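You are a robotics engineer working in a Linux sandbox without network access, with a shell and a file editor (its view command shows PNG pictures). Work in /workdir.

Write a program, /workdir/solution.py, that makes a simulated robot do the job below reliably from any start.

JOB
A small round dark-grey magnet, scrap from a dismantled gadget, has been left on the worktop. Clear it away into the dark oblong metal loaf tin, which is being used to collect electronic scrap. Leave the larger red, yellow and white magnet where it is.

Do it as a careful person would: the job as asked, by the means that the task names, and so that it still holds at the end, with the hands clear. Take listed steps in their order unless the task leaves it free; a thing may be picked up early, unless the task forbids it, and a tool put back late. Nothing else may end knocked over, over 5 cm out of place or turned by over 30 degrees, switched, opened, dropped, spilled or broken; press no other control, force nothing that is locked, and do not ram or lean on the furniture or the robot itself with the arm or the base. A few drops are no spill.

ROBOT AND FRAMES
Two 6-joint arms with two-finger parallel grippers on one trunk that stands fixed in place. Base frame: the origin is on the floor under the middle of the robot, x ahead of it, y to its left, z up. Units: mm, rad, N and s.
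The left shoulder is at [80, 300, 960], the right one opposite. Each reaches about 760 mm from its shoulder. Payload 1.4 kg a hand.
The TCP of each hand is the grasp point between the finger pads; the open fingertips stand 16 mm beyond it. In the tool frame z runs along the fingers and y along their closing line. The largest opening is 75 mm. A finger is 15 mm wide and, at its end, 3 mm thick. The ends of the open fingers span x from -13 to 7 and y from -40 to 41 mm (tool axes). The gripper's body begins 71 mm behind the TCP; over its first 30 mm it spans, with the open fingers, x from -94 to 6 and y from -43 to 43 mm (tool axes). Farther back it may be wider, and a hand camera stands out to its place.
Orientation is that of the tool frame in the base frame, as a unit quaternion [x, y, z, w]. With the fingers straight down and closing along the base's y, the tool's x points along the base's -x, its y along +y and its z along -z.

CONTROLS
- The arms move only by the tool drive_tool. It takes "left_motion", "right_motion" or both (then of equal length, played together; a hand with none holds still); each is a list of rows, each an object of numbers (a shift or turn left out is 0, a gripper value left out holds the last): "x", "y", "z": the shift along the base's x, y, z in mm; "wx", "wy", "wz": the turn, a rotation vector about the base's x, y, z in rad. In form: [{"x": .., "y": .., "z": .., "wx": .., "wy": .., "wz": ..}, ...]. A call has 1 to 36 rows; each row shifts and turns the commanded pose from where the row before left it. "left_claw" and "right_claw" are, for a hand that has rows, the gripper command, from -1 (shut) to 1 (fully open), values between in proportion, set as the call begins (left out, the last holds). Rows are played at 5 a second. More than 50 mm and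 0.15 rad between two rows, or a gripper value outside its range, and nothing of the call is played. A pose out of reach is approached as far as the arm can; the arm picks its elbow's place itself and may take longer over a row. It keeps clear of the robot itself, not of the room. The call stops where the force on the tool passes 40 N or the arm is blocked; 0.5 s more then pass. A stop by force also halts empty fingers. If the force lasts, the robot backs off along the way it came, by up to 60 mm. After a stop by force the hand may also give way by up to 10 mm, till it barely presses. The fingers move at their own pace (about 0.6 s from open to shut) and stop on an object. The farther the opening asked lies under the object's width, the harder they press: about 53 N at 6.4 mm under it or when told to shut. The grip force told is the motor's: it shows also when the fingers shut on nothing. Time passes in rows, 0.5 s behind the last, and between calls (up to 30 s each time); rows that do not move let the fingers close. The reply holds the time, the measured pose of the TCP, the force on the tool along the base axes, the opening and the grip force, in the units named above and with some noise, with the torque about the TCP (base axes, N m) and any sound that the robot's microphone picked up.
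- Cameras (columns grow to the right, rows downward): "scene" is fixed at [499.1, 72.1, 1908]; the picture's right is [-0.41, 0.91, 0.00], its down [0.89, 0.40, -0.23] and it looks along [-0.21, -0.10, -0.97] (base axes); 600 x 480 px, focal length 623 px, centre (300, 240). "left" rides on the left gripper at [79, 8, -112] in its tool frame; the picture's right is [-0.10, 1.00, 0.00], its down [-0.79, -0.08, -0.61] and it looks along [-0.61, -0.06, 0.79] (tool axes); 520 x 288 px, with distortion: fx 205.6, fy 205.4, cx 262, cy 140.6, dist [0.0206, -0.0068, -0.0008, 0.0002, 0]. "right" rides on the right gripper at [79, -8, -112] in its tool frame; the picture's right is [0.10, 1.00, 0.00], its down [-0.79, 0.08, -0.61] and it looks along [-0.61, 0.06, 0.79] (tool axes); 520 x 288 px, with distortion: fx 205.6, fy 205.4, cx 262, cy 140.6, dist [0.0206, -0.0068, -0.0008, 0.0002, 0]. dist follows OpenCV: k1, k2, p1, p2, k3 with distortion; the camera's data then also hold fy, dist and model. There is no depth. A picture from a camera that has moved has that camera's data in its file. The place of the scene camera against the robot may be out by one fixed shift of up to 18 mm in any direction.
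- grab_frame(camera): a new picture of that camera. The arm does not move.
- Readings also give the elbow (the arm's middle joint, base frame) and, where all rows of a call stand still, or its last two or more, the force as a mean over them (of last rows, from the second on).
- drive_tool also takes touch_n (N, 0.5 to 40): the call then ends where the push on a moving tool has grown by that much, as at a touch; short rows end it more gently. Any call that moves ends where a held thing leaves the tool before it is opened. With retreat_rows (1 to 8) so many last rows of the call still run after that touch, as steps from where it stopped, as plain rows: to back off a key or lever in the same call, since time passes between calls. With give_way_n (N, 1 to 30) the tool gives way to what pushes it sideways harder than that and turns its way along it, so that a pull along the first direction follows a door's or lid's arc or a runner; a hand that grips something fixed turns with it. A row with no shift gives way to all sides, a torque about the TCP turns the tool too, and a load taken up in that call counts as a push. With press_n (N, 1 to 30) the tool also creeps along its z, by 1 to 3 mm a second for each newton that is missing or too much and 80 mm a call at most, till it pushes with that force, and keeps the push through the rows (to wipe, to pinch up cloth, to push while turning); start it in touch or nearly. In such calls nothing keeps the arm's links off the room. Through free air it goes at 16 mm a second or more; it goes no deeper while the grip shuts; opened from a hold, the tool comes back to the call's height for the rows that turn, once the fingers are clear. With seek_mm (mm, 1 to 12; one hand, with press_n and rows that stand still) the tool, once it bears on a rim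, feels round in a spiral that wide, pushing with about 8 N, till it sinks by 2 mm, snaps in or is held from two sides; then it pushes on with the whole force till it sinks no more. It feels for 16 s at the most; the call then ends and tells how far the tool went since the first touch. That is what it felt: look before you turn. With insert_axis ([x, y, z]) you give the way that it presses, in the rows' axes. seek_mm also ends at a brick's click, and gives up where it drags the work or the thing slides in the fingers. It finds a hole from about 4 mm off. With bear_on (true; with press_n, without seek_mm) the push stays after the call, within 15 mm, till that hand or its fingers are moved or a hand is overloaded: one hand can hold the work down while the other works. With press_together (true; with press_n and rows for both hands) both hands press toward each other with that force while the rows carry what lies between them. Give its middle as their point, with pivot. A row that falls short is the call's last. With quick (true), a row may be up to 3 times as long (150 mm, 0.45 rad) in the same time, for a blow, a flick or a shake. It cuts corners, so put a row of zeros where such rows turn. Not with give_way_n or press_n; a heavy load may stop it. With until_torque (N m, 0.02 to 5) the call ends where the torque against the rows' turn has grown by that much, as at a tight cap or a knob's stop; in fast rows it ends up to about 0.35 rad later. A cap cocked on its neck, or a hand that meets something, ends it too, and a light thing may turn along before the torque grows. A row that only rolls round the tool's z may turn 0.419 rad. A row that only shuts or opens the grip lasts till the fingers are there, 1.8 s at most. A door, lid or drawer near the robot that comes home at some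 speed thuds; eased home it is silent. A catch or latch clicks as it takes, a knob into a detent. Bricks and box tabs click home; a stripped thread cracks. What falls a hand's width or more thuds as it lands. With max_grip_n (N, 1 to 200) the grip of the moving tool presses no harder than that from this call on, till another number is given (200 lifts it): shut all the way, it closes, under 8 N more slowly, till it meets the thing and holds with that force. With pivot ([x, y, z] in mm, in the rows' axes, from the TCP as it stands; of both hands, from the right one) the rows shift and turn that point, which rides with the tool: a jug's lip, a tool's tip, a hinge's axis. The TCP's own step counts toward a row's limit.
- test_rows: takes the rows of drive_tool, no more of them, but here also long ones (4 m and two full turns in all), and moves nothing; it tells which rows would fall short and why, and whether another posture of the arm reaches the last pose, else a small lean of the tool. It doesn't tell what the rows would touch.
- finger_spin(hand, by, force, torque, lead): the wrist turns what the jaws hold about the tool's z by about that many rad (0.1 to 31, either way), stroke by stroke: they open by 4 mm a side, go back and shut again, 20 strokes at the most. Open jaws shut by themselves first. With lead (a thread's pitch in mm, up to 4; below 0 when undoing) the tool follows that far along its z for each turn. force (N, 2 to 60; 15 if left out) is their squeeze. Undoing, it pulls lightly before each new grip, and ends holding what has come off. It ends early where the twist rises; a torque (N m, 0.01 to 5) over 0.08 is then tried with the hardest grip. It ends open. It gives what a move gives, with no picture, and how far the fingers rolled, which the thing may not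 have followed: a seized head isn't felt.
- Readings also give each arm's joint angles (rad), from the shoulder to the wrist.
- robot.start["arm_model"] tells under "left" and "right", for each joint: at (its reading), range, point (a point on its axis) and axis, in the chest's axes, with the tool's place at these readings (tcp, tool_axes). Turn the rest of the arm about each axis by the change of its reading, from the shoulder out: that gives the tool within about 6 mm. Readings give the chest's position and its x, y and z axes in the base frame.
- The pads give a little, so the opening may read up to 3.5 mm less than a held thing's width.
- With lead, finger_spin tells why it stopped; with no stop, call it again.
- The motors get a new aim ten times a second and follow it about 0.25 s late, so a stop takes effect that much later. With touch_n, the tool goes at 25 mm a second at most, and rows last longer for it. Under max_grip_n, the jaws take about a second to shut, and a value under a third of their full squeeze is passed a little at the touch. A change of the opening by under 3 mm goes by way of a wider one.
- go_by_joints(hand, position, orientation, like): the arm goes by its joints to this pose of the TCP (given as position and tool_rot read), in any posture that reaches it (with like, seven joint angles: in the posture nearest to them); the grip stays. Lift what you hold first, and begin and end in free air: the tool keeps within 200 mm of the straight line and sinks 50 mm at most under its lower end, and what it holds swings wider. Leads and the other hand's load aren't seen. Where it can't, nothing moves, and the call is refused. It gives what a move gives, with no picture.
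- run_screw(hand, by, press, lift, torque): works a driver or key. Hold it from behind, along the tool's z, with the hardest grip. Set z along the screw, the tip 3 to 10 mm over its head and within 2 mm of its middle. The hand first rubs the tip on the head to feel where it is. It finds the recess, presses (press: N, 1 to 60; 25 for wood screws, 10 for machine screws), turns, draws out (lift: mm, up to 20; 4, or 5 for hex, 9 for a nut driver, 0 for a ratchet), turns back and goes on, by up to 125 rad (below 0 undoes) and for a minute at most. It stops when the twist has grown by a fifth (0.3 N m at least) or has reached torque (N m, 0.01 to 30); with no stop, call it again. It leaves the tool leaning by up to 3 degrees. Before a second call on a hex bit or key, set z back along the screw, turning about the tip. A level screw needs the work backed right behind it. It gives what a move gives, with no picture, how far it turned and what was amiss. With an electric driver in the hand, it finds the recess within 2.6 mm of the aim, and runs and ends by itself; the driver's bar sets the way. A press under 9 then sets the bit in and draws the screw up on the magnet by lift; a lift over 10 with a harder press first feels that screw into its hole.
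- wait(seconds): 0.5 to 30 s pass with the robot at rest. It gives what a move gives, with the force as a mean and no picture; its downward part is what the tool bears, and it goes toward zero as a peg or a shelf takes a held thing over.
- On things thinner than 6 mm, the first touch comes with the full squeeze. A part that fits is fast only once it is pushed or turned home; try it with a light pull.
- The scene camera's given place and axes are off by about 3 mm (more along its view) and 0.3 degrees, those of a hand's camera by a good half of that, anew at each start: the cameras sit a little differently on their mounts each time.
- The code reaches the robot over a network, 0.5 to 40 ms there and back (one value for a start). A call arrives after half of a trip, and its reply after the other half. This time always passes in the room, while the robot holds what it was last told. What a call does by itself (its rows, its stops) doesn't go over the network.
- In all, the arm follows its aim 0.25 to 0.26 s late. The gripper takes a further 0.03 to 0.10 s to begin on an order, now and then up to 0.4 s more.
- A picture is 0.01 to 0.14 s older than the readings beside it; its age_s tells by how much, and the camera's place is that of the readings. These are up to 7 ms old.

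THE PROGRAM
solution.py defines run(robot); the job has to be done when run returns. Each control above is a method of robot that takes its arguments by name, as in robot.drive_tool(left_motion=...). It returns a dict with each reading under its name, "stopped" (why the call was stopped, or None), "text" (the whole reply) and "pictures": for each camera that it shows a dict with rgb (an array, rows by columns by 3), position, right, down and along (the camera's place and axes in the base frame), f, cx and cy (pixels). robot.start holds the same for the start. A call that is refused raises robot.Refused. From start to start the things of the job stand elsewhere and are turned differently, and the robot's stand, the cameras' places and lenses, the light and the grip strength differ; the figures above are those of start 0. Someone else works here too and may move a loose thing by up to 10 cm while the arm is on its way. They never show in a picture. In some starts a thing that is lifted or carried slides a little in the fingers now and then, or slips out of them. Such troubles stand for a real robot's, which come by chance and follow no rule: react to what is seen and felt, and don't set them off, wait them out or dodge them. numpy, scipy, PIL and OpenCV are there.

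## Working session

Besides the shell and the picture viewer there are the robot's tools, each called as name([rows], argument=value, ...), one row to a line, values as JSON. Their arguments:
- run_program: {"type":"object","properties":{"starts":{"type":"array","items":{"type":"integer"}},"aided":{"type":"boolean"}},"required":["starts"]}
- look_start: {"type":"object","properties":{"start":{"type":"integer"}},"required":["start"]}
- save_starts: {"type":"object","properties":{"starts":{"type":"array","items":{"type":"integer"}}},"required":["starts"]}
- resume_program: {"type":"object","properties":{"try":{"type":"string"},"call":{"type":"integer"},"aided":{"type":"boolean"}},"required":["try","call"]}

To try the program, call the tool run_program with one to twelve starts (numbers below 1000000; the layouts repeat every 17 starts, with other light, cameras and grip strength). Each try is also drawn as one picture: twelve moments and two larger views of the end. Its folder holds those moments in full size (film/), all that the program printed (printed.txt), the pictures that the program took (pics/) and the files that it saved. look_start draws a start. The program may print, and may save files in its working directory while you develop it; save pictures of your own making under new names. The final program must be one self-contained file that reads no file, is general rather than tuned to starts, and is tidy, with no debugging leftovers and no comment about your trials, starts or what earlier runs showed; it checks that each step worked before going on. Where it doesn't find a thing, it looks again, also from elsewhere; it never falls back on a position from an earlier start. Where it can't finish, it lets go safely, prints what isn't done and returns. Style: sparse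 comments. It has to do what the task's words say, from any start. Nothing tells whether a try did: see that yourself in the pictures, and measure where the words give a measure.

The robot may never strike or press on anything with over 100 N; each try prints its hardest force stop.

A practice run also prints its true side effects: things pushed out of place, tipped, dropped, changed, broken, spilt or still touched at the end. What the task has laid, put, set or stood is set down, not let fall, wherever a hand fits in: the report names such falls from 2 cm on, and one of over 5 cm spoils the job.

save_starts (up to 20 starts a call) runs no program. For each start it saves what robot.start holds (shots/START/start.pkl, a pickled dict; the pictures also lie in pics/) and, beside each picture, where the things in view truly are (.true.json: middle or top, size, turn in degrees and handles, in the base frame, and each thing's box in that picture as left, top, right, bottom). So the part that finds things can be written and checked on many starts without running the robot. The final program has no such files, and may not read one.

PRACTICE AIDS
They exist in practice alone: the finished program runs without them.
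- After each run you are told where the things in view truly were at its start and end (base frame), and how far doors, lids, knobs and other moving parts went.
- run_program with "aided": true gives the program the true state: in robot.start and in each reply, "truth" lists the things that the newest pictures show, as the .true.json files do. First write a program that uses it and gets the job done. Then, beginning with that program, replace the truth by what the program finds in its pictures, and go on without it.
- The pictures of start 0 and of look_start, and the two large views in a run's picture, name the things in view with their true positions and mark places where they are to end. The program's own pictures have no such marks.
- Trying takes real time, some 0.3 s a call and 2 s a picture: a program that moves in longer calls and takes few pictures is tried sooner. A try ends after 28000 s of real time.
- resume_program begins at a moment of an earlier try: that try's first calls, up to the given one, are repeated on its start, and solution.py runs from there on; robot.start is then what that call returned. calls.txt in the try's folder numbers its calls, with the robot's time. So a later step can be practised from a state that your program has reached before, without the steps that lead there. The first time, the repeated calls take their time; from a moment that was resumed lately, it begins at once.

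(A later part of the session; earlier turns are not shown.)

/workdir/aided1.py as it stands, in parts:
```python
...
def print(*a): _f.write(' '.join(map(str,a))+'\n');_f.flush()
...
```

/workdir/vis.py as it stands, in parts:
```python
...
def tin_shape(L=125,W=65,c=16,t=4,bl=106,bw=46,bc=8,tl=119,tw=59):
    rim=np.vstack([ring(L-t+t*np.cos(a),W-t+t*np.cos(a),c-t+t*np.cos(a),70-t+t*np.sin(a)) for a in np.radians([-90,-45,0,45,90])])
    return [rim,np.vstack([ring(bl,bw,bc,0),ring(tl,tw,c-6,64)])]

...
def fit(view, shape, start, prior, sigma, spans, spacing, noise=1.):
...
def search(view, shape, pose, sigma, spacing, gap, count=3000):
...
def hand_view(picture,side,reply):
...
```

```bash
cd /workdir; cat > ttin.py <<'E'
import pickle,glob,sys
from vis import *
np.set_printoptions(precision=1,suppress=True,linewidth=200)
data=[];ims=[]
S=tin_shape(*eval(sys.argv[1]))
for d in sorted(glob.glob('runs/00[34]_*')):
    if d.endswith('16'): continue
    L=pickle.load(open(f'{d}/log.pkl','rb'))
    o=[o for o in [r for t,s,r in L if t=='first'][0]['truth'] if o['name']=='loaf tin'][0]
    true=np.array([*o['centre'][:2],910,np.radians(o['yaw']),0,0,0.]);prior=true+[8,-8,0,0,0,0,0];sig=np.array([10,10,5,0.01,.05,.05,.05]);p=prior;row=[]
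    for t,side,r in L:
        if t in('tin0','tin110','tin70','tin35') and side in r.get('pictures',{}):
            v=hand_view(r['pictures'][side],side,r['arm'])
            if t=='tin0': p=search(v,S,prior,sig,8,6)
            p,g,n,info=fit(v,S,p,prior,sig,(10,6,4,3),4,1.)
            data.append((d,t,v,p))
            e=p-true;print(d[9:],t,e[:3],np.degrees(e[3:]),round(g,2),n,np.sqrt(np.diag(info['cov']))*[1,1,1,57,57,57,57])
            im=v.rgb[...,::-1].astype(np.uint8).copy();im[v.free<.5]//=2
            for uv,ok in zip(info['uv'],info['good']): cv2.circle(im,tuple(np.round(uv).astype(int).tolist()),1,(0,255,0) if ok else (0,0,255),-1)
            row.append(im[:170])
    ims.append(np.hstack(row))
pickle.dump(data,open('tin.pkl','wb'))
cv2.imwrite('m0.png',np.vstack(ims))
E
time python3 ttin.py "()"
```

```text
start0 tin0 [ 4.1 -3.3  6.2] [-0.   0.5  0.8  0.1] 0.95 136 [0.7 1.9 0.7 0.6 0.4 0.4 0.7]
start0 tin110 [ 1.2 -3.6  5.6] [-0.   0.4  1.6  0. ] 0.93 119 [1.3 1.1 0.4 0.6 0.3 0.4 0.7]
start0 tin70 [ 1.  -4.3  5.7] [ 0.   0.1  1.4 -0.8] 0.84 120 [0.8 1.4 0.6 0.6 0.4 0.5 1. ]
start0 tin35 [ 2.8 -3.7  3.6] [-0.   0.4  1.9  0.1] 0.47 167 [0.6 1.  0.3 0.6 0.2 0.4 1. ]
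start1 tin0 [-2.6  5.4  2.6] [-0.2 -4.5 -1.1  0.2] 0.89 56 [3.2 3.  3.6 0.5 1.1 1.2 0.9]
start1 tin110 [-4.   5.2  7.3] [-0.2 -4.2 -2.1  1. ] 0.9 89 [1.4 1.3 0.8 0.6 0.5 0.5 0.8]
start1 tin70 [-2.9  5.5  6.6] [-0.2 -3.8 -2.1  1.5] 0.9 96 [1.  0.8 0.4 0.6 0.5 0.4 0.8]
start1 tin35 [-2.5  5.4  6.2] [-0.1 -3.6 -2.7  1. ] 0.71 117 [0.8 0.5 0.3 0.6 0.3 0.4 0.9]
start13 tin0 [ 5.5 -3.1 -3.6] [-0.   2.1 -1.6 -0.6] 0.69 85 [2.1 3.6 3.2 0.6 1.1 0.6 0.9]
start13 tin110 [ 1.9 -7.2 -4. ] [-0.   0.8 -1.   0.2] 0.9 77 [2.  2.2 1.3 0.6 1.2 0.5 0.6]
start13 tin70 [ 3.6 -4.6 -2.1] [-0.   2.9 -1.6  0.8] 0.62 99 [0.5 0.8 0.3 0.6 0.3 0.3 0.7]
start13 tin35 [ 3.5 -4.2 -2.7] [-0.1  3.3 -1.5  1.2] 0.6 129 [0.6 0.8 0.4 0.6 0.3 0.4 1.6]
start10 tin0 [ 3.6 -9.   0.6] [-0.1 -1.   0.3  3.1] 0.95 86 [1.  5.8 2.6 0.6 1.2 0.5 1. ]
start10 tin110 [ 3.1 -8.6 -1.1] [-0.1 -0.3  0.5  3.3] 0.94 108 [0.8 1.6 1.  0.6 0.5 0.4 0.7]
start10 tin70 [ 2.9 -8.9 -2.3] [-0.1 -0.5  0.8  1.9] 0.52 120 [5.3 5.6 1.5 0.6 0.9 0.8 1.9]
start10 tin35 [ 3.9 -7.1 -5.6] [-0.   2.3  1.5  1.1] 0.25 181 [2.2 1.7 1.4 0.6 1.  0.4 1.4]
start14 tin0 [ 6.3 -1.9 -1.6] [ 0.1  2.1 -2.7 -2.6] 0.66 125 [2.5 2.2 2.5 0.6 0.4 0.7 0.8]
start14 tin110 [ 5.7 -4.6 -3.1] [ 0.1  2.2 -1.9 -2.5] 0.93 113 [1.6 0.8 0.9 0.6 0.3 0.4 0.7]
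start14 tin70 [ 4.8 -4.  -2.8] [ 0.1  2.3 -2.4 -2.2] 0.87 135 [1.1 0.5 0.5 0.6 0.2 0.2 0.7]
start14 tin35 [ 4.7 -3.1 -3.4] [ 0.1  2.8 -1.5 -2.4] 0.4 184 [0.8 0.5 0.4 0.6 0.2 0.3 0.7]
start2 tin0 [ 8.9 -2.4  0.9] [-0.1 -2.5 -0.5  1.9] 0.64 108 [2.8 3.  3.1 0.6 0.5 0.7 0.8]
start2 tin110 [ 7.9 -2.8  3.8] [-0.1 -2.8 -1.3  2.1] 0.67 121 [1.5 1.  1.1 0.6 0.3 0.4 0.7]
start2 tin70 [ 6.1 -2.3  4.5] [-0.1 -2.1 -1.   2.4] 0.65 151 [1.  0.5 0.5 0.6 0.2 0.3 0.6]
start2 tin35 [ 5.4 -0.9  4. ] [-0.1 -2.  -0.4  2.8] 0.69 187 [0.6 0.4 0.3 0.6 0.2 0.3 0.6]
start3 tin0 [5.  7.7 4.4] [-0.1 -3.8  0.4 -0.9] 0.51 125 [2.6 2.4 2.9 0.6 0.4 0.7 0.8]
start3 tin110 [4.7 5.9 5.9] [-0.  -3.7  0.  -0.3] 0.83 125 [1.6 0.8 0.8 0.6 0.2 0.4 0.7]
start3 tin70 [3.8 6.7 5.2] [-0.  -3.2  0.9 -0.7] 0.65 130 [1.3 0.7 0.8 0.6 0.3 0.4 0.7]
start3 tin35 [2.2 8.5 6.7] [-0.  -2.7  1.1 -0.5] 0.4 161 [1.  0.5 0.5 0.6 0.3 0.3 0.7]
start5 tin0 [ 10.5 -11.   -5.8] [ 0.   2.7 -2.9  1. ] 0.8 81 [3.2 2.2 2.1 0.6 0.7 0.6 1. ]
start5 tin110 [ 12.6 -13.6  -7.3] [ 0.   2.1 -2.4  0.8] 0.92 75 [0.8 1.2 0.5 0.6 0.4 0.5 0.6]
start5 tin70 [ 12.2 -12.2  -6.7] [-0.   2.1 -2.5  0.7] 0.79 87 [0.6 1.  0.3 0.6 0.5 0.6 0.9]
start5 tin35 [ 11.5 -12.1  -6.6] [ 0.   1.7 -4.3 -0. ] 0.7 142 [0.5 0.8 0.3 0.6 0.4 0.4 0.8]
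start7 tin0 [ 8.1  2.5 -1.7] [-0.1 -1.2 -0.9  0.8] 0.9 104 [2.7 2.6 2.7 0.6 0.5 0.7 0.8]
start7 tin110 [ 8.7  4.4 -1.8] [-0.1 -1.  -1.   1.2] 0.75 130 [1.3 1.4 1.1 0.6 0.3 0.3 0.7]
start7 tin70 [ 6.3  2.9 -1.5] [-0.1 -1.7 -0.2  0.9] 0.7 170 [1.  1.  0.8 0.6 0.3 0.3 0.7]
start7 tin35 [ 7.4  2.6 -1.7] [-0.  -1.3 -1.   0.8] 0.68 193 [0.6 0.6 0.4 0.6 0.2 0.3 0.6]
start8 tin0 [ 4.7 -4.3 -1.7] [ 0.  -1.  -1.2 -1.4] 0.8 84 [2.3 7.7 3.7 0.6 1.5 0.5 1.1]
start8 tin110 [ 1.2 -3.3 -1.4] [ 0.  -0.2 -1.2 -1.3] 0.88 94 [1.1 1.8 1.8 0.6 0.6 0.4 0.8]
start8 tin70 [ 1.  -3.8 -2.8] [ 0.  -0.4 -1.3 -1.4] 0.78 104 [1.2 1.9 1.5 0.6 0.7 0.5 1. ]
start8 tin35 [ 2.2 -2.3 -0.2] [ 0.  -0.2 -1.5 -1.4] 0.54 126 [0.9 0.9 0.5 0.6 0.6 0.3 0.9]
real	0m7.079s
user	0m6.565s
sys	0m0.689s
```

View /workdir/m0.png

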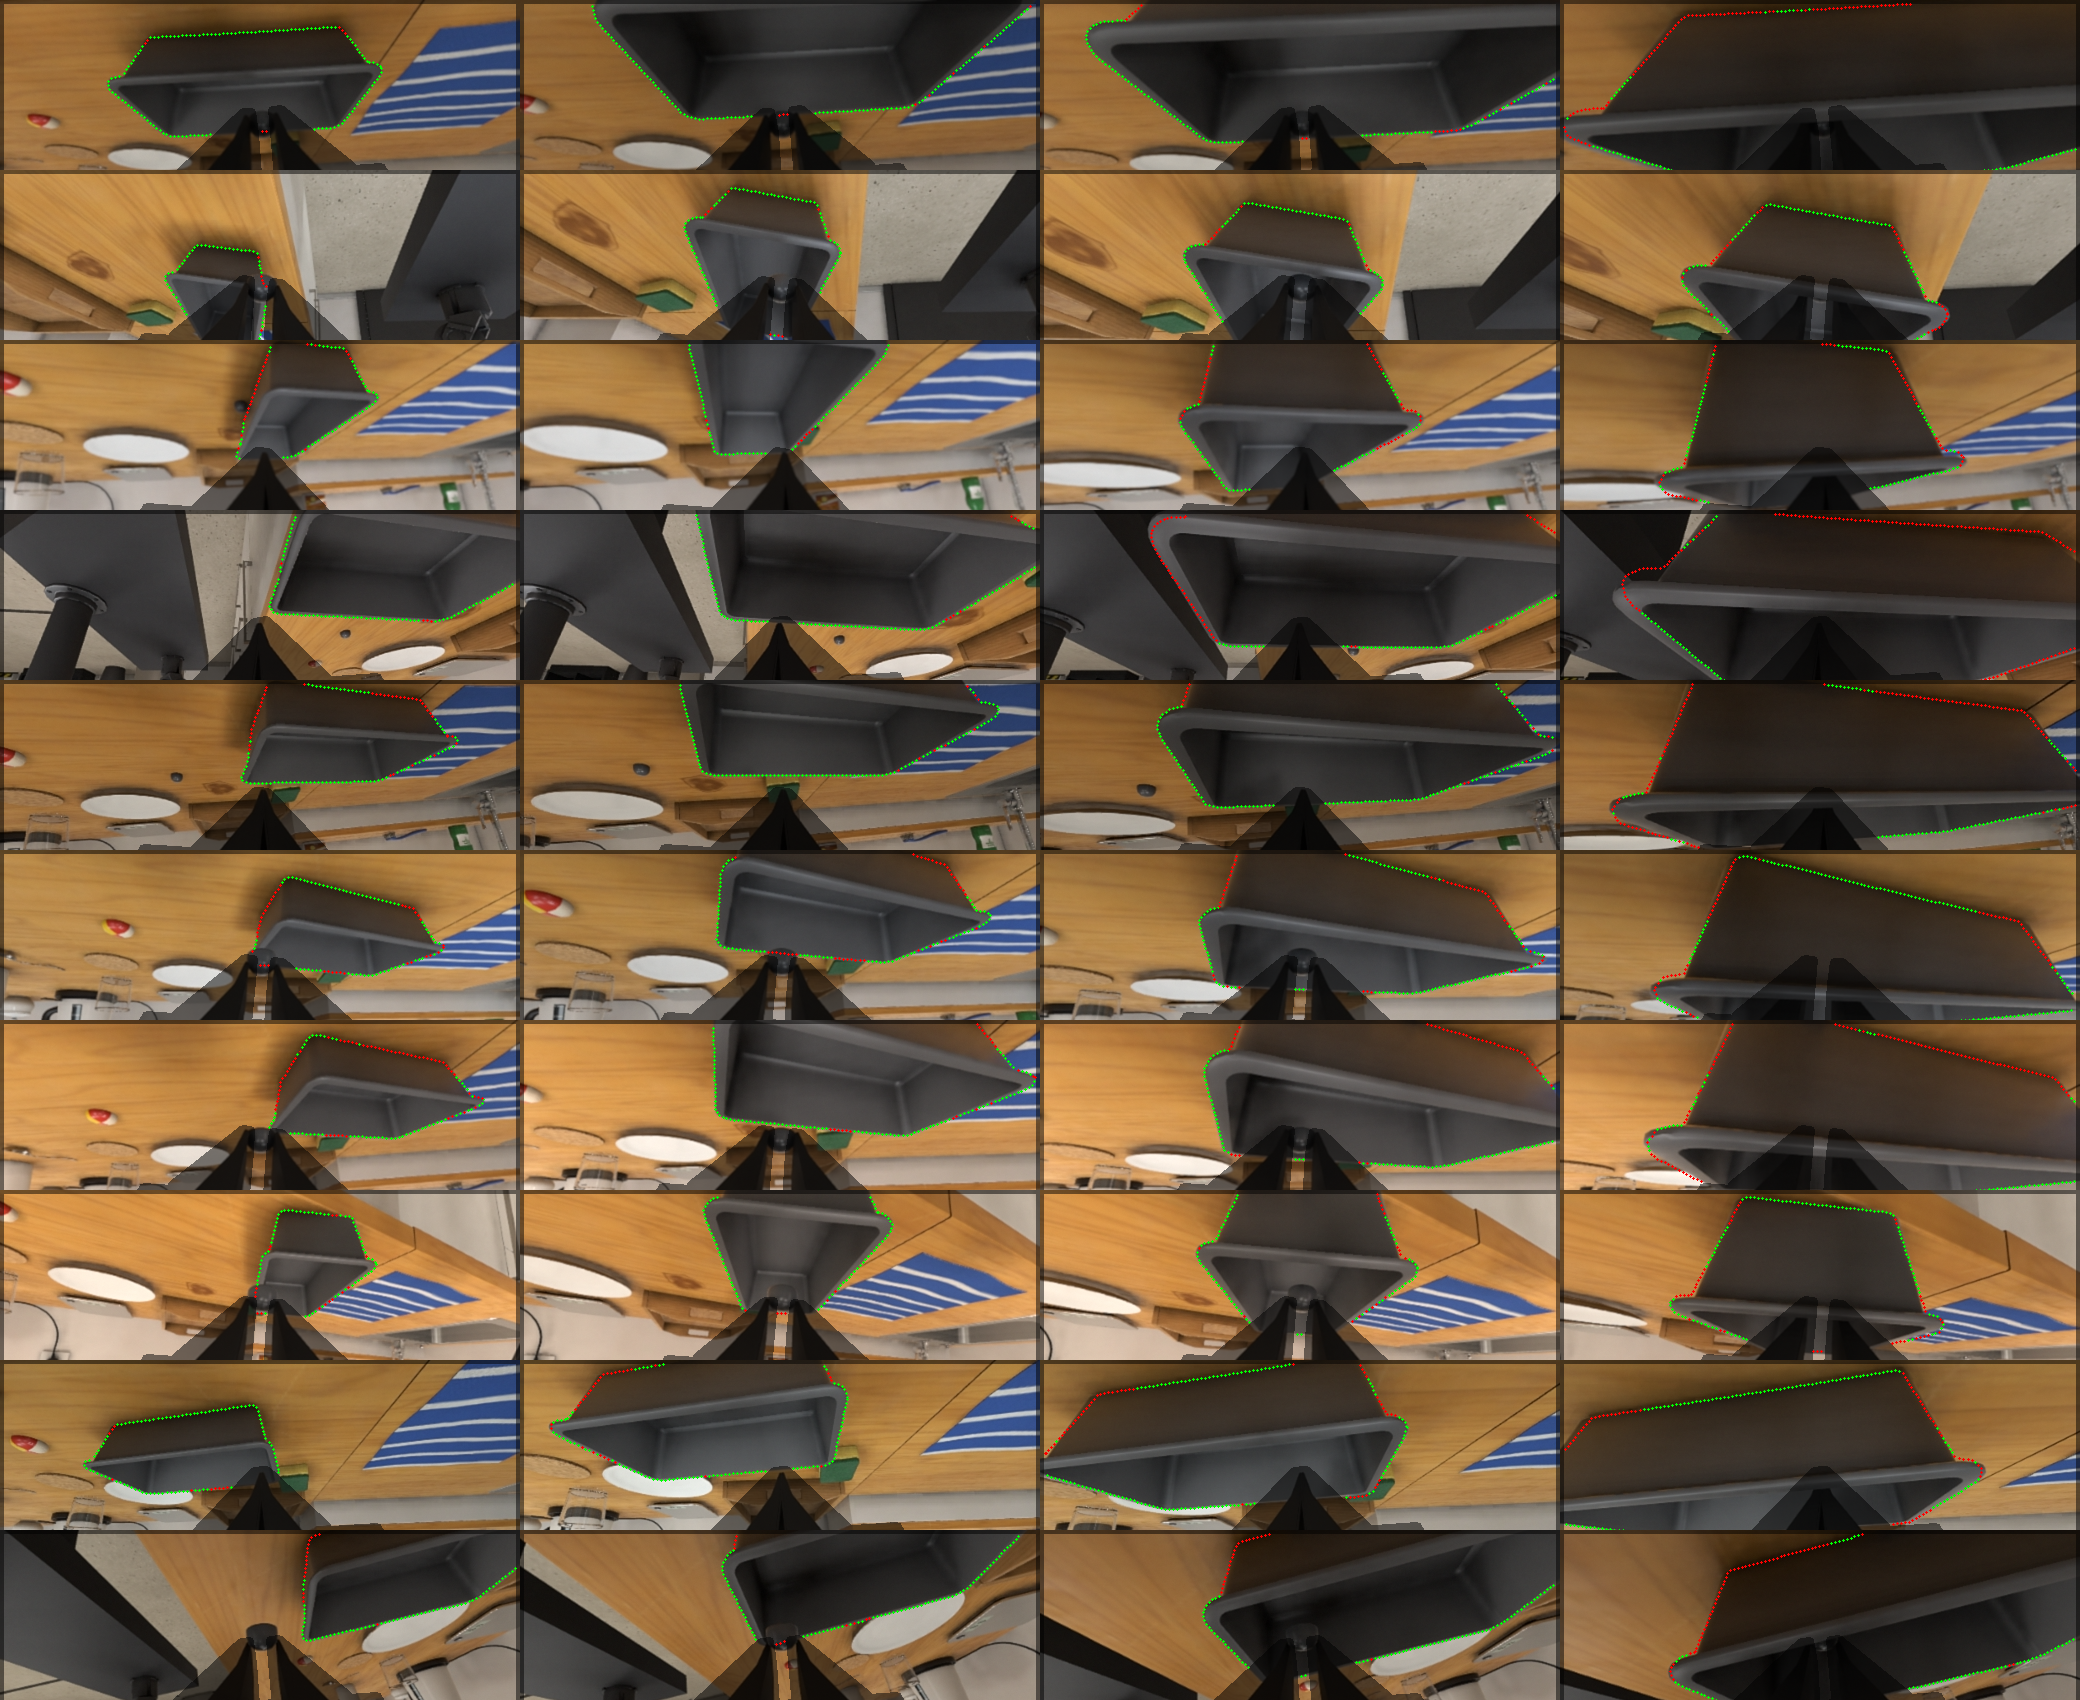

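```bash
cd /workdir && ls && cat aided1.py
```

```text
aided1.py
clear.py
geo.py
kin.py
m0.png
m1.png
m2.png
mag.pkl
pics
reach.py
runs
sheet.py
shots
show.py
solution.py
start0
tin.pkl
tmag.py
tmag2.py
ttin.py
vis.py
import pickle
import numpy as np
from scipy.spatial.transform import Rotation as Rot
np.set_printoptions(precision=1,suppress=True,linewidth=200)
UP = np.array([0., 0., 1.])
SIGN = {'left': 1, 'right': -1}
TABLE=910.

def tool_axes(yaw, pitch, roll=0.):
    angles = np.stack(np.broadcast_arrays(yaw, roll, -np.asarray(pitch)), -1)
    return Rot.from_euler('ZXY', angles).as_matrix() * [-1, 1, -1]

def reachable(side, p, R):
    w = p - 166.3 * R[..., 2] - 44 * R[..., 0] - [60, 300 * SIGN[side], 960]
    az = np.arctan2(w[..., 1], w[..., 0])
    out = np.stack([np.cos(az), np.sin(az), 0 * az], -1)
    z = R[..., 2]
    lean = np.arctan2((z * out).sum(-1), -z[..., 2])
    r = np.hypot(w[..., 0], w[..., 1]) - 20 - 74 * np.sin(lean)
    h = w[..., 2] + 74 * np.cos(lean)
    d = np.hypot(r, h)
    bend = np.arccos(np.clip((252.2 ** 2 + d * d - 264 ** 2) / (2 * 252.2 * d), -1, 1))
    wrist = np.pi / 2 + np.arctan2(h, r) - bend - 0.24 - lean
    x0 = -out * np.cos(lean)[..., None] - UP * np.sin(lean)[..., None]
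    return (d < 508) & (d > 200) & (np.abs(wrist) < 1.48) & ((x0 * R[..., 0]).sum(-1) > -0.3)

def hand_points(side, opening):
    parts = []
    for s in (1, -1):
        for a, b, n in (((6, 3, 16), (12, 28, -50), 8), ((-8, 3, 16), (-45, 28, -35), 7),
                        ((-45, 28, -35), (-90, 28, -45), 5), ((12, 28, -62), (-45, 28, -45), 4)):
            parts.append((np.linspace(a, b, n) + [0, opening / 2, 0]) * [1, s, 1])
        parts.append(np.linspace((10, 46 * s, -62), (-94, 46 * s, -62), 7))
    parts += [np.linspace((10, -46, z), (10, 46, z), 6) for z in (-62, -90)]
    body = np.vstack(parts)
    stick = np.linspace((-10, 0, -120), (86, 8 * SIGN[side], -121), 8)
    return np.vstack([body, stick]), np.r_[np.zeros(len(body)), np.full(7, 8.), 18.]

def tin_gap(P, tin):
    x, y, yaw = tin
    dx, dy, z = P[..., 0] - x, P[..., 1] - y, P[..., 2] - TABLE
    a = np.abs(dx * np.cos(yaw) + dy * np.sin(yaw)) - 110
    b = np.abs(dy * np.cos(yaw) - dx * np.sin(yaw)) - 50
    r = np.hypot(np.maximum(a, 0), np.maximum(b, 0)) + np.minimum(np.maximum(a, b), 0) - 15
    h = np.maximum(-21 + 13 * np.clip(z / 70, 0, 1) - r, r)
    v = z - 70
    return np.hypot(np.maximum(h, 0), np.maximum(v, 0)) + np.minimum(np.maximum(h, v), 0)

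def tip_offset(R, lift):
    """From the magnet's foot to the TCP."""
    corner = np.array([6., 0, 16])
    level = R[..., :, 0] * [1, 1, 0]
    level = level / np.linalg.norm(level, axis=-1, keepdims=True)
    return -R @ corner + level * 1 + UP * lift

def plan(side, spots, tin, opening, enough):
    az = np.arctan2(spots[:, 1].mean() - 300 * SIGN[side], spots[:, 0].mean() - 60)
    yaw, pitch, roll = (g.ravel() for g in np.meshgrid(np.radians(np.arange(-90, 91, 10)), np.radians(np.arange(21, 49, 3)), np.radians([-8, 0, 8]) if len(spots)>1 else [0.]))
    Rs = tool_axes(az + yaw, pitch, roll)
    cost = 2 * np.abs(yaw) + 12 * np.abs(roll) + 8 * np.abs(pitch - 0.45)
    ps = spots[:, None] + tip_offset(Rs, 0.)
    i, j = np.nonzero(reachable(side, ps, Rs[None]))
    if not len(i): return None
    pts, rad = hand_points(side, opening)
    def gap(p, R):
        Q = p[..., None, :] + pts @ np.swapaxes(R, -1, -2)
        return np.minimum((tin_gap(Q, tin) - rad).min(-1), Q[..., -1, 2] - rad[-1] - TABLE)
    g = np.concatenate([gap(ps[i[k:k + 2000], j[k:k + 2000]], Rs[j[k:k + 2000]]) for k in range(0, len(i), 2000)])
    best = None
    for k in np.argsort(cost[j] - np.minimum(g, enough))[:150]:
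        p, R = ps[i[k], j[k]], Rs[j[k]]
        back = np.array([60, 300 * SIGN[side], p[2]]) - p
        back /= np.linalg.norm(back)
        for lean in (0.3, 0.45, 0.6, 0.15, 0.):
            way = UP + lean * back
            line = p + np.linspace(0, 110, 12)[:, None] * way
            if not reachable(side, line, R).all(): continue
            clear = gap(line, R).min()
            score = min(clear, enough) - cost[j[k]]
            if len(spots)==1 and tin_gap(np.linspace(p+R@[79,0,-112],spots[0],20),tin).min()<2: score-=10
            if best is None or score > best['score'] + 0.01:
                best = dict(score=score, clear=clear, p=p, R=R, way=way, back=back, spot=spots[i[k]], ang=np.degrees([yaw[j[k]],pitch[j[k]],roll[j[k]]]),lean=lean)
    return best

def tin_spots(tin):
    u, v = (g.ravel() for g in np.meshgrid(np.arange(-70, 71, 10), np.arange(-18, 19, 6)))
    c, s = np.cos(tin[2]), np.sin(tin[2])
    return np.stack([tin[0] + u * c - v * s, tin[1] + u * s + v * c, 0 * u + TABLE + 2], -1)

LOG=[]
_f=open('out.txt','w')
def print(*a): _f.write(' '.join(map(str,a))+'\n');_f.flush()
class Arm:
    def __init__(self, robot, side):
        self.robot, self.side = robot, side
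        self.read(robot.start)
    def read(self, reply):
        self.reply=reply
        self.p = np.array(reply[self.side + '_position'], float)
        self.R = Rot.from_quat(reply[self.side + '_tool_rot']).as_matrix()
        self.width = reply[self.side + '_gripper_width']
        self.force = np.array(reply[self.side + '_force'])
    def move(self, p, R=None, step=35., opening=None, tag='', **options):
        shift = np.asarray(p, float) - self.p
        turn = np.zeros(3) if R is None else Rot.from_matrix(R @ self.R.T).as_rotvec()
        n = int(min(35, np.ceil(max(1, np.linalg.norm(shift) / step, np.linalg.norm(turn) / 0.1))))
        row = dict(zip(('x', 'y', 'z', 'wx', 'wy', 'wz'), map(float, np.r_[shift, turn] / n)))
        options[self.side + '_motion'] = [row] * n + [{'x': 0.}]
        if opening is not None: options[self.side + '_claw'] = opening / 37.5 - 1
        r=self.robot.drive_tool(**options);self.read(r)
        LOG.append((tag,self.side,r))
        print(tag,r['clock'],r['stopped'],'p',self.p,'err',self.p-p,'' if R is None else np.degrees(Rot.from_matrix(self.R@R.T).as_rotvec()),'F',self.force,'w',self.width,r[self.side+'_grip_force'],[l for l in r['text'].split('\n') if 'reach' in l or 'sound' in l or 'heard' in l])
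    def pic(self,cam=None,tag=''):
        r=self.robot.grab_frame(camera=cam or self.side);LOG.append((tag,self.side,dict(r,arm=self.reply)));return r

def truth(r):
    m=[o for o in r['truth'] if o['name']=='fridge magnet' and o['size'][0]<30]
    t=[o for o in r['truth'] if o['name']=='loaf tin']
    print('    truth',[(o['centre'],o['tilt']) for o in m],[(o['centre'],o['yaw']) for o in t])
    return np.array([*m[0]['centre'][:2],TABLE]) if m else None,np.array([*t[0]['centre'][:2],np.radians(t[0]['yaw'])]) if t else None

def run(robot):
    try: job(robot)
    finally: pickle.dump(LOG,open('log.pkl','wb'))
def job(robot):
    arms={s:Arm(robot,s) for s in SIGN}
    for s,a in arms.items():
        a.move([*a.p[:2],1030],tag='up');a.move([270,430*SIGN[s],1060],tool_axes(0,0.35),tag='park')
    mag,tin=truth(a.pic('scene','first'))
    opts=[]
    for s in SIGN:
        pk=plan(s,mag[None],tin,50,25);pl=plan(s,tin_spots(tin),tin,32,20)
        print(s,[None if q is None else (round(q['clear'],1),q['ang'],q['lean']) for q in(pk,pl)])
        if pk and pk['clear']>8: opts.append((pl['clear'] if pl else -99,s,pk,pl))
    _,s,pk,pl=max(opts,key=lambda o:o[0]);a=arms[s]
    R=pk['R']
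    a.move(pk['p']+pk['way']*115+pk['back']*50,R,opening=50,tag='view');truth(a.pic(tag='mag0'));a.pic('scene','mag0')
    for h in(80,45,20):
        a.move(pk['p']+pk['way']*h,R,step=15,tag='app');m,_=truth(a.pic(tag='mag%d'%h))
        pk['p']=m+tip_offset(R,0)
    a.move(pk['p']+UP*11,R,step=6,tag='app');a.pic(tag='mag8')
    a.move(pk['p']-UP*12,step=3,touch_n=4,tag='touch');truth(a.pic(tag='magt'))
    a.move(a.p,opening=0,max_grip_n=5,tag='close');a.move(a.p,tag='close1');a.move(a.p,opening=0,max_grip_n=25,tag='close2');truth(a.pic(tag='closed'))
    a.move(pk['p']+pk['way']*40,step=10,tag='lift');truth(a.pic(tag='lift'))
    a.move(pk['p']+pk['way']*125,R,step=25,tag='lift');truth(a.pic(tag='lift2'))
    if not pl or pl['clear']<3: return
    R=pl['R']
    a.move(pl['p']+pl['way']*125+pl['back']*90,R,step=25,tag='carry');_,t=truth(a.pic(tag='tin0'));a.pic('scene','tin0')
    if np.abs(t-tin).max()>2: tin=t;pl=plan(s,tin_spots(tin),tin,32,20);R=pl['R']
    for h in(110,70,35,15):
        a.move(pl['p']+pl['way']*h,R,step=15,tag='app');truth(a.pic(tag='tin%d'%h))
    a.pic('scene','tin15')
    a.move(pl['p']-UP*12,step=3,touch_n=4,tag='touch');truth(a.pic(tag='tint'))
    a.move(a.p,opening=32,tag='open');truth(a.pic(tag='open'))
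    a.move(pl['p']+pl['way']*50,step=10,tag='lift');truth(a.pic(tag='out'))
    a.move(pl['p']+pl['way']*125,step=25,tag='lift');truth(a.pic(tag='out2'))
    a.move([270,430*SIGN[s],1060],tool_axes(0,0.35),tag='park');truth(a.pic('scene','end'))
```

```bash
cd /workdir && cat vis.py && cat tmag2.py && cat ttin.py && cat sheet.py
```

```text
import cv2
import numpy as np
from scipy.ndimage import gaussian_filter1d, map_coordinates
from scipy.spatial.transform import Rotation as Rot
UP=np.array([0,0,1.])
class View:
    def __init__(self, picture, tcp=None):
        self.rgb = picture['rgb'].astype(np.float32)
        self.eye = np.array(picture['position'], float)
        self.axes = np.array([picture[k] for k in ('right', 'down', 'along')], float)
        self.focal = np.array([picture['f'], picture.get('fy', picture['f'])])
        self.centre = np.array([picture['cx'], picture['cy']])
        self.dist = np.array(picture.get('dist', np.zeros(5)), float)
        self.tcp = tcp
        r, g, b = np.moveaxis(cv2.GaussianBlur(self.rgb, (0, 0), 0.7), -1, 0)
        woody = (r > g) & (g > b) & (r - b > 0.42 * r) & (g > 0.55 * r) & (g < 0.85 * r) & (r > 40)
        level = np.percentile(r[woody], 65) if woody.sum() > 200 else 170.
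        top = np.maximum(np.maximum(r, g), b)
        chroma = (top - np.minimum(np.minimum(r, g), b)) / (0.6 * top + 0.2 * level)
        self.level=level
        self.red = self.rgb[..., 0] / level
        self.grey = np.clip((0.52 - chroma) / 0.22, 0, 1) * np.clip((0.85 - top / level) / 0.2, 0, 1)
    def project(self, P, tilt=None):
        if tilt is not None:
            P = self.tcp + (P - self.tcp) @ Rot.from_rotvec(tilt).as_matrix()
        q = (P - self.eye) @ self.axes.T
        xy = q[..., :2] / np.maximum(q[..., 2:], 1.)
        r2 = np.minimum((xy * xy).sum(-1, keepdims=True), 2.5)
        return xy * (1 + self.dist[0] * r2 + self.dist[1] * r2 * r2) * self.focal + self.centre
    def ray(self, uv):
        xy = (np.asarray(uv, float) - self.centre) / self.focal
        r2 = (xy * xy).sum(-1, keepdims=True)
        xy = xy / (1 + self.dist[0] * r2 + self.dist[1] * r2 * r2)
        d = np.concatenate([xy, np.ones_like(r2)], -1) @ self.axes
        return d / np.linalg.norm(d, axis=-1, keepdims=True)
def sample(image, uv, outside=np.nan):
    return map_coordinates(image, [uv[..., 1], uv[..., 0]], order=1, cval=outside)

def ring(half_length, half_width, corner, z, n=6):
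    a = (np.arange(4)[:, None] + np.linspace(0, 1, n)).ravel() * np.pi / 2
    sx, sy = np.repeat([1, -1, -1, 1], n), np.repeat([1, 1, -1, -1], n)
    return np.stack([sx * (half_length - corner) + corner * np.cos(a),
                     sy * (half_width - corner) + corner * np.sin(a), 0 * a + z], -1)

def magnet_shape(h=10.,d=6.,r0=11.):
    return [np.vstack([ring(r0,r0,r0,0,9)]+[ring(r, r, r, z, 9) for r, z in [(11 * np.cos(a), h + d * np.sin(a)) for a in np.linspace(0, 1.5, 7)]])]

def tin_shape(L=125,W=65,c=16,t=4,bl=106,bw=46,bc=8,tl=119,tw=59):
    rim=np.vstack([ring(L-t+t*np.cos(a),W-t+t*np.cos(a),c-t+t*np.cos(a),70-t+t*np.sin(a)) for a in np.radians([-90,-45,0,45,90])])
    return [rim,np.vstack([ring(bl,bw,bc,0),ring(tl,tw,c-6,64)])]

def placed(points, pose):
    c, s = np.cos(pose[3]), np.sin(pose[3])
    return points @ np.array([[c, s, 0], [-s, c, 0], [0, 0, 1]]) + pose[:3]

def pixels(view, points, pose):
    return view.project(placed(points, pose), pose[4:])

def outline(view, shape, pose, spacing):
    """Model points on the visible outline and their outward normals in the picture."""
    hulls, found = [], []
    for part in shape:
        part = np.vstack([part] + [part + t * (np.roll(part, 1, 0) - part) for t in (0.25, 0.5, 0.75)])
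        q = view.local(placed(part, pose), pose[4:])
        part, q = part[q[:, 2] > 15], q[q[:, 2] > 15]
        if len(q) < 10:
            continue
        flat = (q[:, :2] / q[:, 2:] * view.focal).astype(np.float32)
        i = cv2.convexHull(flat, returnPoints=False)[:, 0]
        j = np.roll(i, -1)
        edge = flat[j] - flat[i]
        length = np.linalg.norm(edge, axis=1) + 1e-6
        s = np.arange(0, length.sum() - 1e-2, spacing)
        k = np.searchsorted(np.cumsum(length), s, side='right').clip(0, len(i) - 1)
        t = ((s - (np.cumsum(length) - length)[k]) / length[k])[:, None]
        w = t * q[i[k], 2:] / (t * q[i[k], 2:] + (1 - t) * q[j[k], 2:])
        hulls.append(flat[i])
        found.append((part[i[k]] * (1 - w) + part[j[k]] * w, edge[k, ::-1] * [1, -1] / length[k, None], flat[i[k]] + t * edge[k]))
    points, normals = [np.zeros((0, 3))], [np.zeros((0, 2))]
    for k, (P, n, flat) in enumerate(found):
        keep = view.shows(pixels(view, P, pose))
        for hull in hulls[:k] + hulls[k + 1:]:
            keep[keep] = [cv2.pointPolygonTest(hull, (float(u), float(v)), False) < 0 for u, v in flat[keep]]
        points.append(P[keep]); normals.append(n[keep])
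    return np.vstack(points), np.vstack(normals)

def edges(view, uv, normals, span):
    """Offset along each normal to the best step from dark grey to something else, and its strength."""
    s = np.arange(-span - 4, span + 4.01, 0.5)
    line = uv[:, None] + s[:, None] * normals[:, None]
    grey = sample(view.grey, line)
    slope = np.sqrt(sum(gaussian_filter1d(sample(view.rgb[..., c], line, 0), 1.6, axis=1, order=1) ** 2 for c in range(2)))
    step = np.nan_to_num((grey[:, :-16] + grey[:, 4:-12]) / 2 - (grey[:, 12:-4] + grey[:, 16:]) / 2).clip(0, 1)
    slope, s = slope[:, 8:-8], s[8:-8]
    rows = np.arange(len(uv))
    k = np.argmax(step * np.sqrt(slope) * np.exp(-0.5 * (s / span) ** 2), axis=1).clip(1, len(s) - 2)
    for _ in range(3):
        k = (k + np.argmax([slope[rows, k + d] for d in (-1, 0, 1)], axis=0) - 1).clip(1, len(s) - 2)
    a, b, c = (slope[rows, k + d] for d in (-1, 0, 1))
    return s[k] + 0.25 * ((a - c) / np.minimum(a - 2 * b + c, -1e-6)).clip(-1, 1), step[rows, k]

UNIT=np.array([1,1,1,.01,.01,.01,.01])
def jacobian(view,P,n,pose):
    uv = pixels(view, P, pose)
    return uv,np.stack([(pixels(view, P, pose + d) - uv) / d.sum() for d in np.diag(0.1*UNIT)], -1)

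def fit(view, shape, start, prior, sigma, spans, spacing, noise=1.):
    pose=start.copy()
    for span in spans:
        P, n = outline(view, shape, pose, spacing)
        if len(P) < 12: return pose,0.,0,None
        uv,J = jacobian(view,P,n,pose)
        J=np.einsum('ni,nij->nj',n,J)*sigma
        offset, strength = edges(view, uv, n, span)
        x0=(pose-prior)/np.maximum(sigma,1e-9);dx=np.zeros(7)
        for scale in (span, span / 2, span / 4, span/4):
            w = strength / (1 + ((offset - J @ dx) / scale) ** 2)**2 / max(noise, span / 2) ** 2
            H=J.T @ (J * w[:, None]) + np.eye(7)
            dx = np.linalg.solve(H, J.T @ (w * offset) - x0)
        pose = pose + dx * sigma
    res=offset - J @ dx
    good = (np.abs(res) < 1.5*noise) & (strength > 0.3)
    return pose,good.mean(),len(P),dict(uv=uv,n=n,offset=offset,res=res,good=good,P=P,strength=strength,cov=np.linalg.inv(H)*np.outer(sigma,sigma))

def search(view, shape, pose, sigma, spacing, gap, count=3000):
    P, n = outline(view, shape, pose, spacing)
    if len(P) < 12: return pose
    uv,J = jacobian(view,P,n,pose)
    rng=np.random.default_rng(0)
    soft=cv2.GaussianBlur(view.grey,(0,0),gap*0.6)
    best=np.zeros(7)
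    for scale in (1,0.4):
        tries=best+rng.uniform(-2,2,(count,7))*sigma*scale;tries[0]=best
        at=uv+np.einsum('nij,kj->kni',J,tries)
        score=np.nan_to_num(sample(soft,at-gap*n)-sample(soft,at+gap*n)).mean(1)
        best=tries[np.argmax(score)]
    return pose+best

def _local(self,P,tilt=None):
    if tilt is not None and self.tcp is not None:
        P = self.tcp + (P - self.tcp) @ Rot.from_rotvec(tilt).as_matrix()
    return (P - self.eye) @ self.axes.T
def _project(self,P,tilt=None):
    q=self.local(P,tilt)
    xy = q[..., :2] / np.maximum(q[..., 2:], 1.)
    r2 = np.minimum((xy * xy).sum(-1, keepdims=True), 2.5)
    return xy * (1 + self.dist[0] * r2 + self.dist[1] * r2 * r2) * self.focal + self.centre
def _shows(self,uv):
    return sample(self.free,uv,0)>0.5
View.local=_local;View.project=_project;View.shows=_shows
def hand_view(picture,side,reply):
    v=View(picture,np.array(reply[side+'_position']))
    R=Rot.from_quat(reply[side+'_tool_rot']).as_matrix();w=reply[side+'_gripper_width']
    free=np.zeros(v.grey.shape,np.float32);free[4:-4,4:-4]=1
    parts=[np.array([[x,s*(w/2+y),z] for x,y,z in((7,-2,18),(7,5,18),(-13,-2,18),(14,30,-48),(14,-1,-48),(-90,-1,-40),(-90,30,-40),(14,30,-62))]) for s in(1,-1)]
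    parts.append(np.array([[x,y,z] for x in(14,-90) for y in(-50,50) for z in(-50,-95)]))
    for P in parts:
        h=cv2.convexHull(v.project(P@R.T+v.tcp).astype(np.int32))
        cv2.fillConvexPoly(free,h,0);cv2.polylines(free,[h],True,0,5)
    v.free=free;v.R=R
    return v
import pickle,glob,sys
from vis import *
from scipy.optimize import least_squares
np.set_printoptions(precision=1,suppress=True,linewidth=200)
data=[x for x in pickle.load(open('mag.pkl','rb')) if not(x[0].endswith('t5') and x[1] in('mag8','magt'))]
def shape(r,h,d,r1): return [np.vstack([ring(r,r,r,0,9),ring(r,r,r,h,9)]+[ring(q, q, q, z, 9) for q, z in [(r1 * np.cos(a), h + d * np.sin(a)) for a in np.linspace(0, 1.5, 7)]])]
runs=sorted({x[0] for x in data});E=[]
for d,t,v,p in data:
    p,g,n,i=fit(v,shape(11,6,8.2,10.7),p,p,np.array([30,30,30,0,0,0,0.]),(3,2,2),1.5,0.4)
    k=i['good'];E.append((runs.index(d),t,v,p,(i['uv']+i['offset'][:,None]*i['n'])[k],i['n'][k],g))
def res(x,sep=False):
    S=shape(*x[:4])[0];out=[]
    for k,(ri,t,v,p,uv,n,g) in enumerate(E):
        y=x[5+6*ri:11+6*ri];z=x[5+6*len(runs)+3*k:][:3]
        pose=np.r_[y[:3]+z,0,y[3:]*0.01]
        q=pixels(v,S,pose)
        out+=[((uv*n).sum(1)-(q@n.T).max(0)-x[4])/0.5,z/0.5]
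    for ri in range(len(runs)): out.append(x[8+6*ri:11+6*ri]/5)
    return np.concatenate(out)
x0=np.r_[11,6,8.2,10.7,0,np.concatenate([np.r_[[e[3][:3] for e in E if e[0]==ri][-1],0,0,0] for ri in range(len(runs))]),np.zeros(3*len(E))]
r=least_squares(res,x0,max_nfev=8);x=r.x
print(np.round(x[:5],2).tolist(),np.sqrt(np.mean(r.fun**2))*0.5)
for ri,d in enumerate(runs):
    L=pickle.load(open(f'{d}/log.pkl','rb'))
    m=[o['centre'] for o in [r for t,s,r in L if t=='first'][0]['truth'] if o['name']=='fridge magnet' and o['size'][0]<30][0]
    y=x[5+6*ri:11+6*ri];print(d,y[:3]-[m[0],m[1],910],np.degrees(y[3:]*.01))
    for k,(r2,t,v,p,uv,n,g) in enumerate(E):
        if r2==ri:
            p0=np.r_[y[:3],0,y[3:]*.01]
            p,g,n,i=fit(v,shape(*x[:4]),p0,p0,np.array([30,30,30,0,0,0,0.]),(3,2,2),1.5,0.4)
            ray=p0[:3]-v.eye;ray/=np.linalg.norm(ray)
            print('    ',t,x[5+6*len(runs)+3*k:][:3],'depth err',round((p-p0)[:3]@ray,1),round(g,2), end='')
            if t=='magt': print(' tool',v.R.T@Rot.from_rotvec(p0[4:]).inv().apply(p0[:3]-v.tcp),'tcp h',round(v.tcp[2]-p0[2],1),'pitch',np.degrees(np.arccos(-Rot.from_rotvec(p0[4:]).apply(v.R[:,2])[2])).round(1),end='')
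    print()
import pickle,glob,sys
from vis import *
np.set_printoptions(precision=1,suppress=True,linewidth=200)
data=[];ims=[]
S=tin_shape(*eval(sys.argv[1]))
for d in sorted(glob.glob('runs/00[34]_*')):
    if d.endswith('16'): continue
    L=pickle.load(open(f'{d}/log.pkl','rb'))
    o=[o for o in [r for t,s,r in L if t=='first'][0]['truth'] if o['name']=='loaf tin'][0]
    true=np.array([*o['centre'][:2],910,np.radians(o['yaw']),0,0,0.]);prior=true+[8,-8,0,0,0,0,0];sig=np.array([10,10,5,0.01,.05,.05,.05]);p=prior;row=[]
    for t,side,r in L:
        if t in('tin0','tin110','tin70','tin35') and side in r.get('pictures',{}):
            v=hand_view(r['pictures'][side],side,r['arm'])
            if t=='tin0': p=search(v,S,prior,sig,8,6)
            p,g,n,info=fit(v,S,p,prior,sig,(10,6,4,3),4,1.)
            data.append((d,t,v,p))
            e=p-true;print(d[9:],t,e[:3],np.degrees(e[3:]),round(g,2),n,np.sqrt(np.diag(info['cov']))*[1,1,1,57,57,57,57])
            im=v.rgb[...,::-1].astype(np.uint8).copy();im[v.free<.5]//=2
            for uv,ok in zip(info['uv'],info['good']): cv2.circle(im,tuple(np.round(uv).astype(int).tolist()),1,(0,255,0) if ok else (0,0,255),-1)
            row.append(im[:170])
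    ims.append(np.hstack(row))
pickle.dump(data,open('tin.pkl','wb'))
cv2.imwrite('m0.png',np.vstack(ims))
import sys,pickle,cv2,numpy as np
L=pickle.load(open(sys.argv[1]+'/log.pkl','rb'))
ims=[]
for t,s,r in L:
    for k,p in r.get('pictures',{}).items():
        if k!='scene':
            im=p['rgb'][...,::-1].copy();cv2.putText(im,t,(5,20),0,0.6,(255,255,255),2);ims.append(im)
while len(ims)%4: ims.append(ims[0]*0)
cv2.imwrite(sys.argv[2],np.vstack([np.hstack(ims[i:i+4]) for i in range(0,len(ims),4)]))
```

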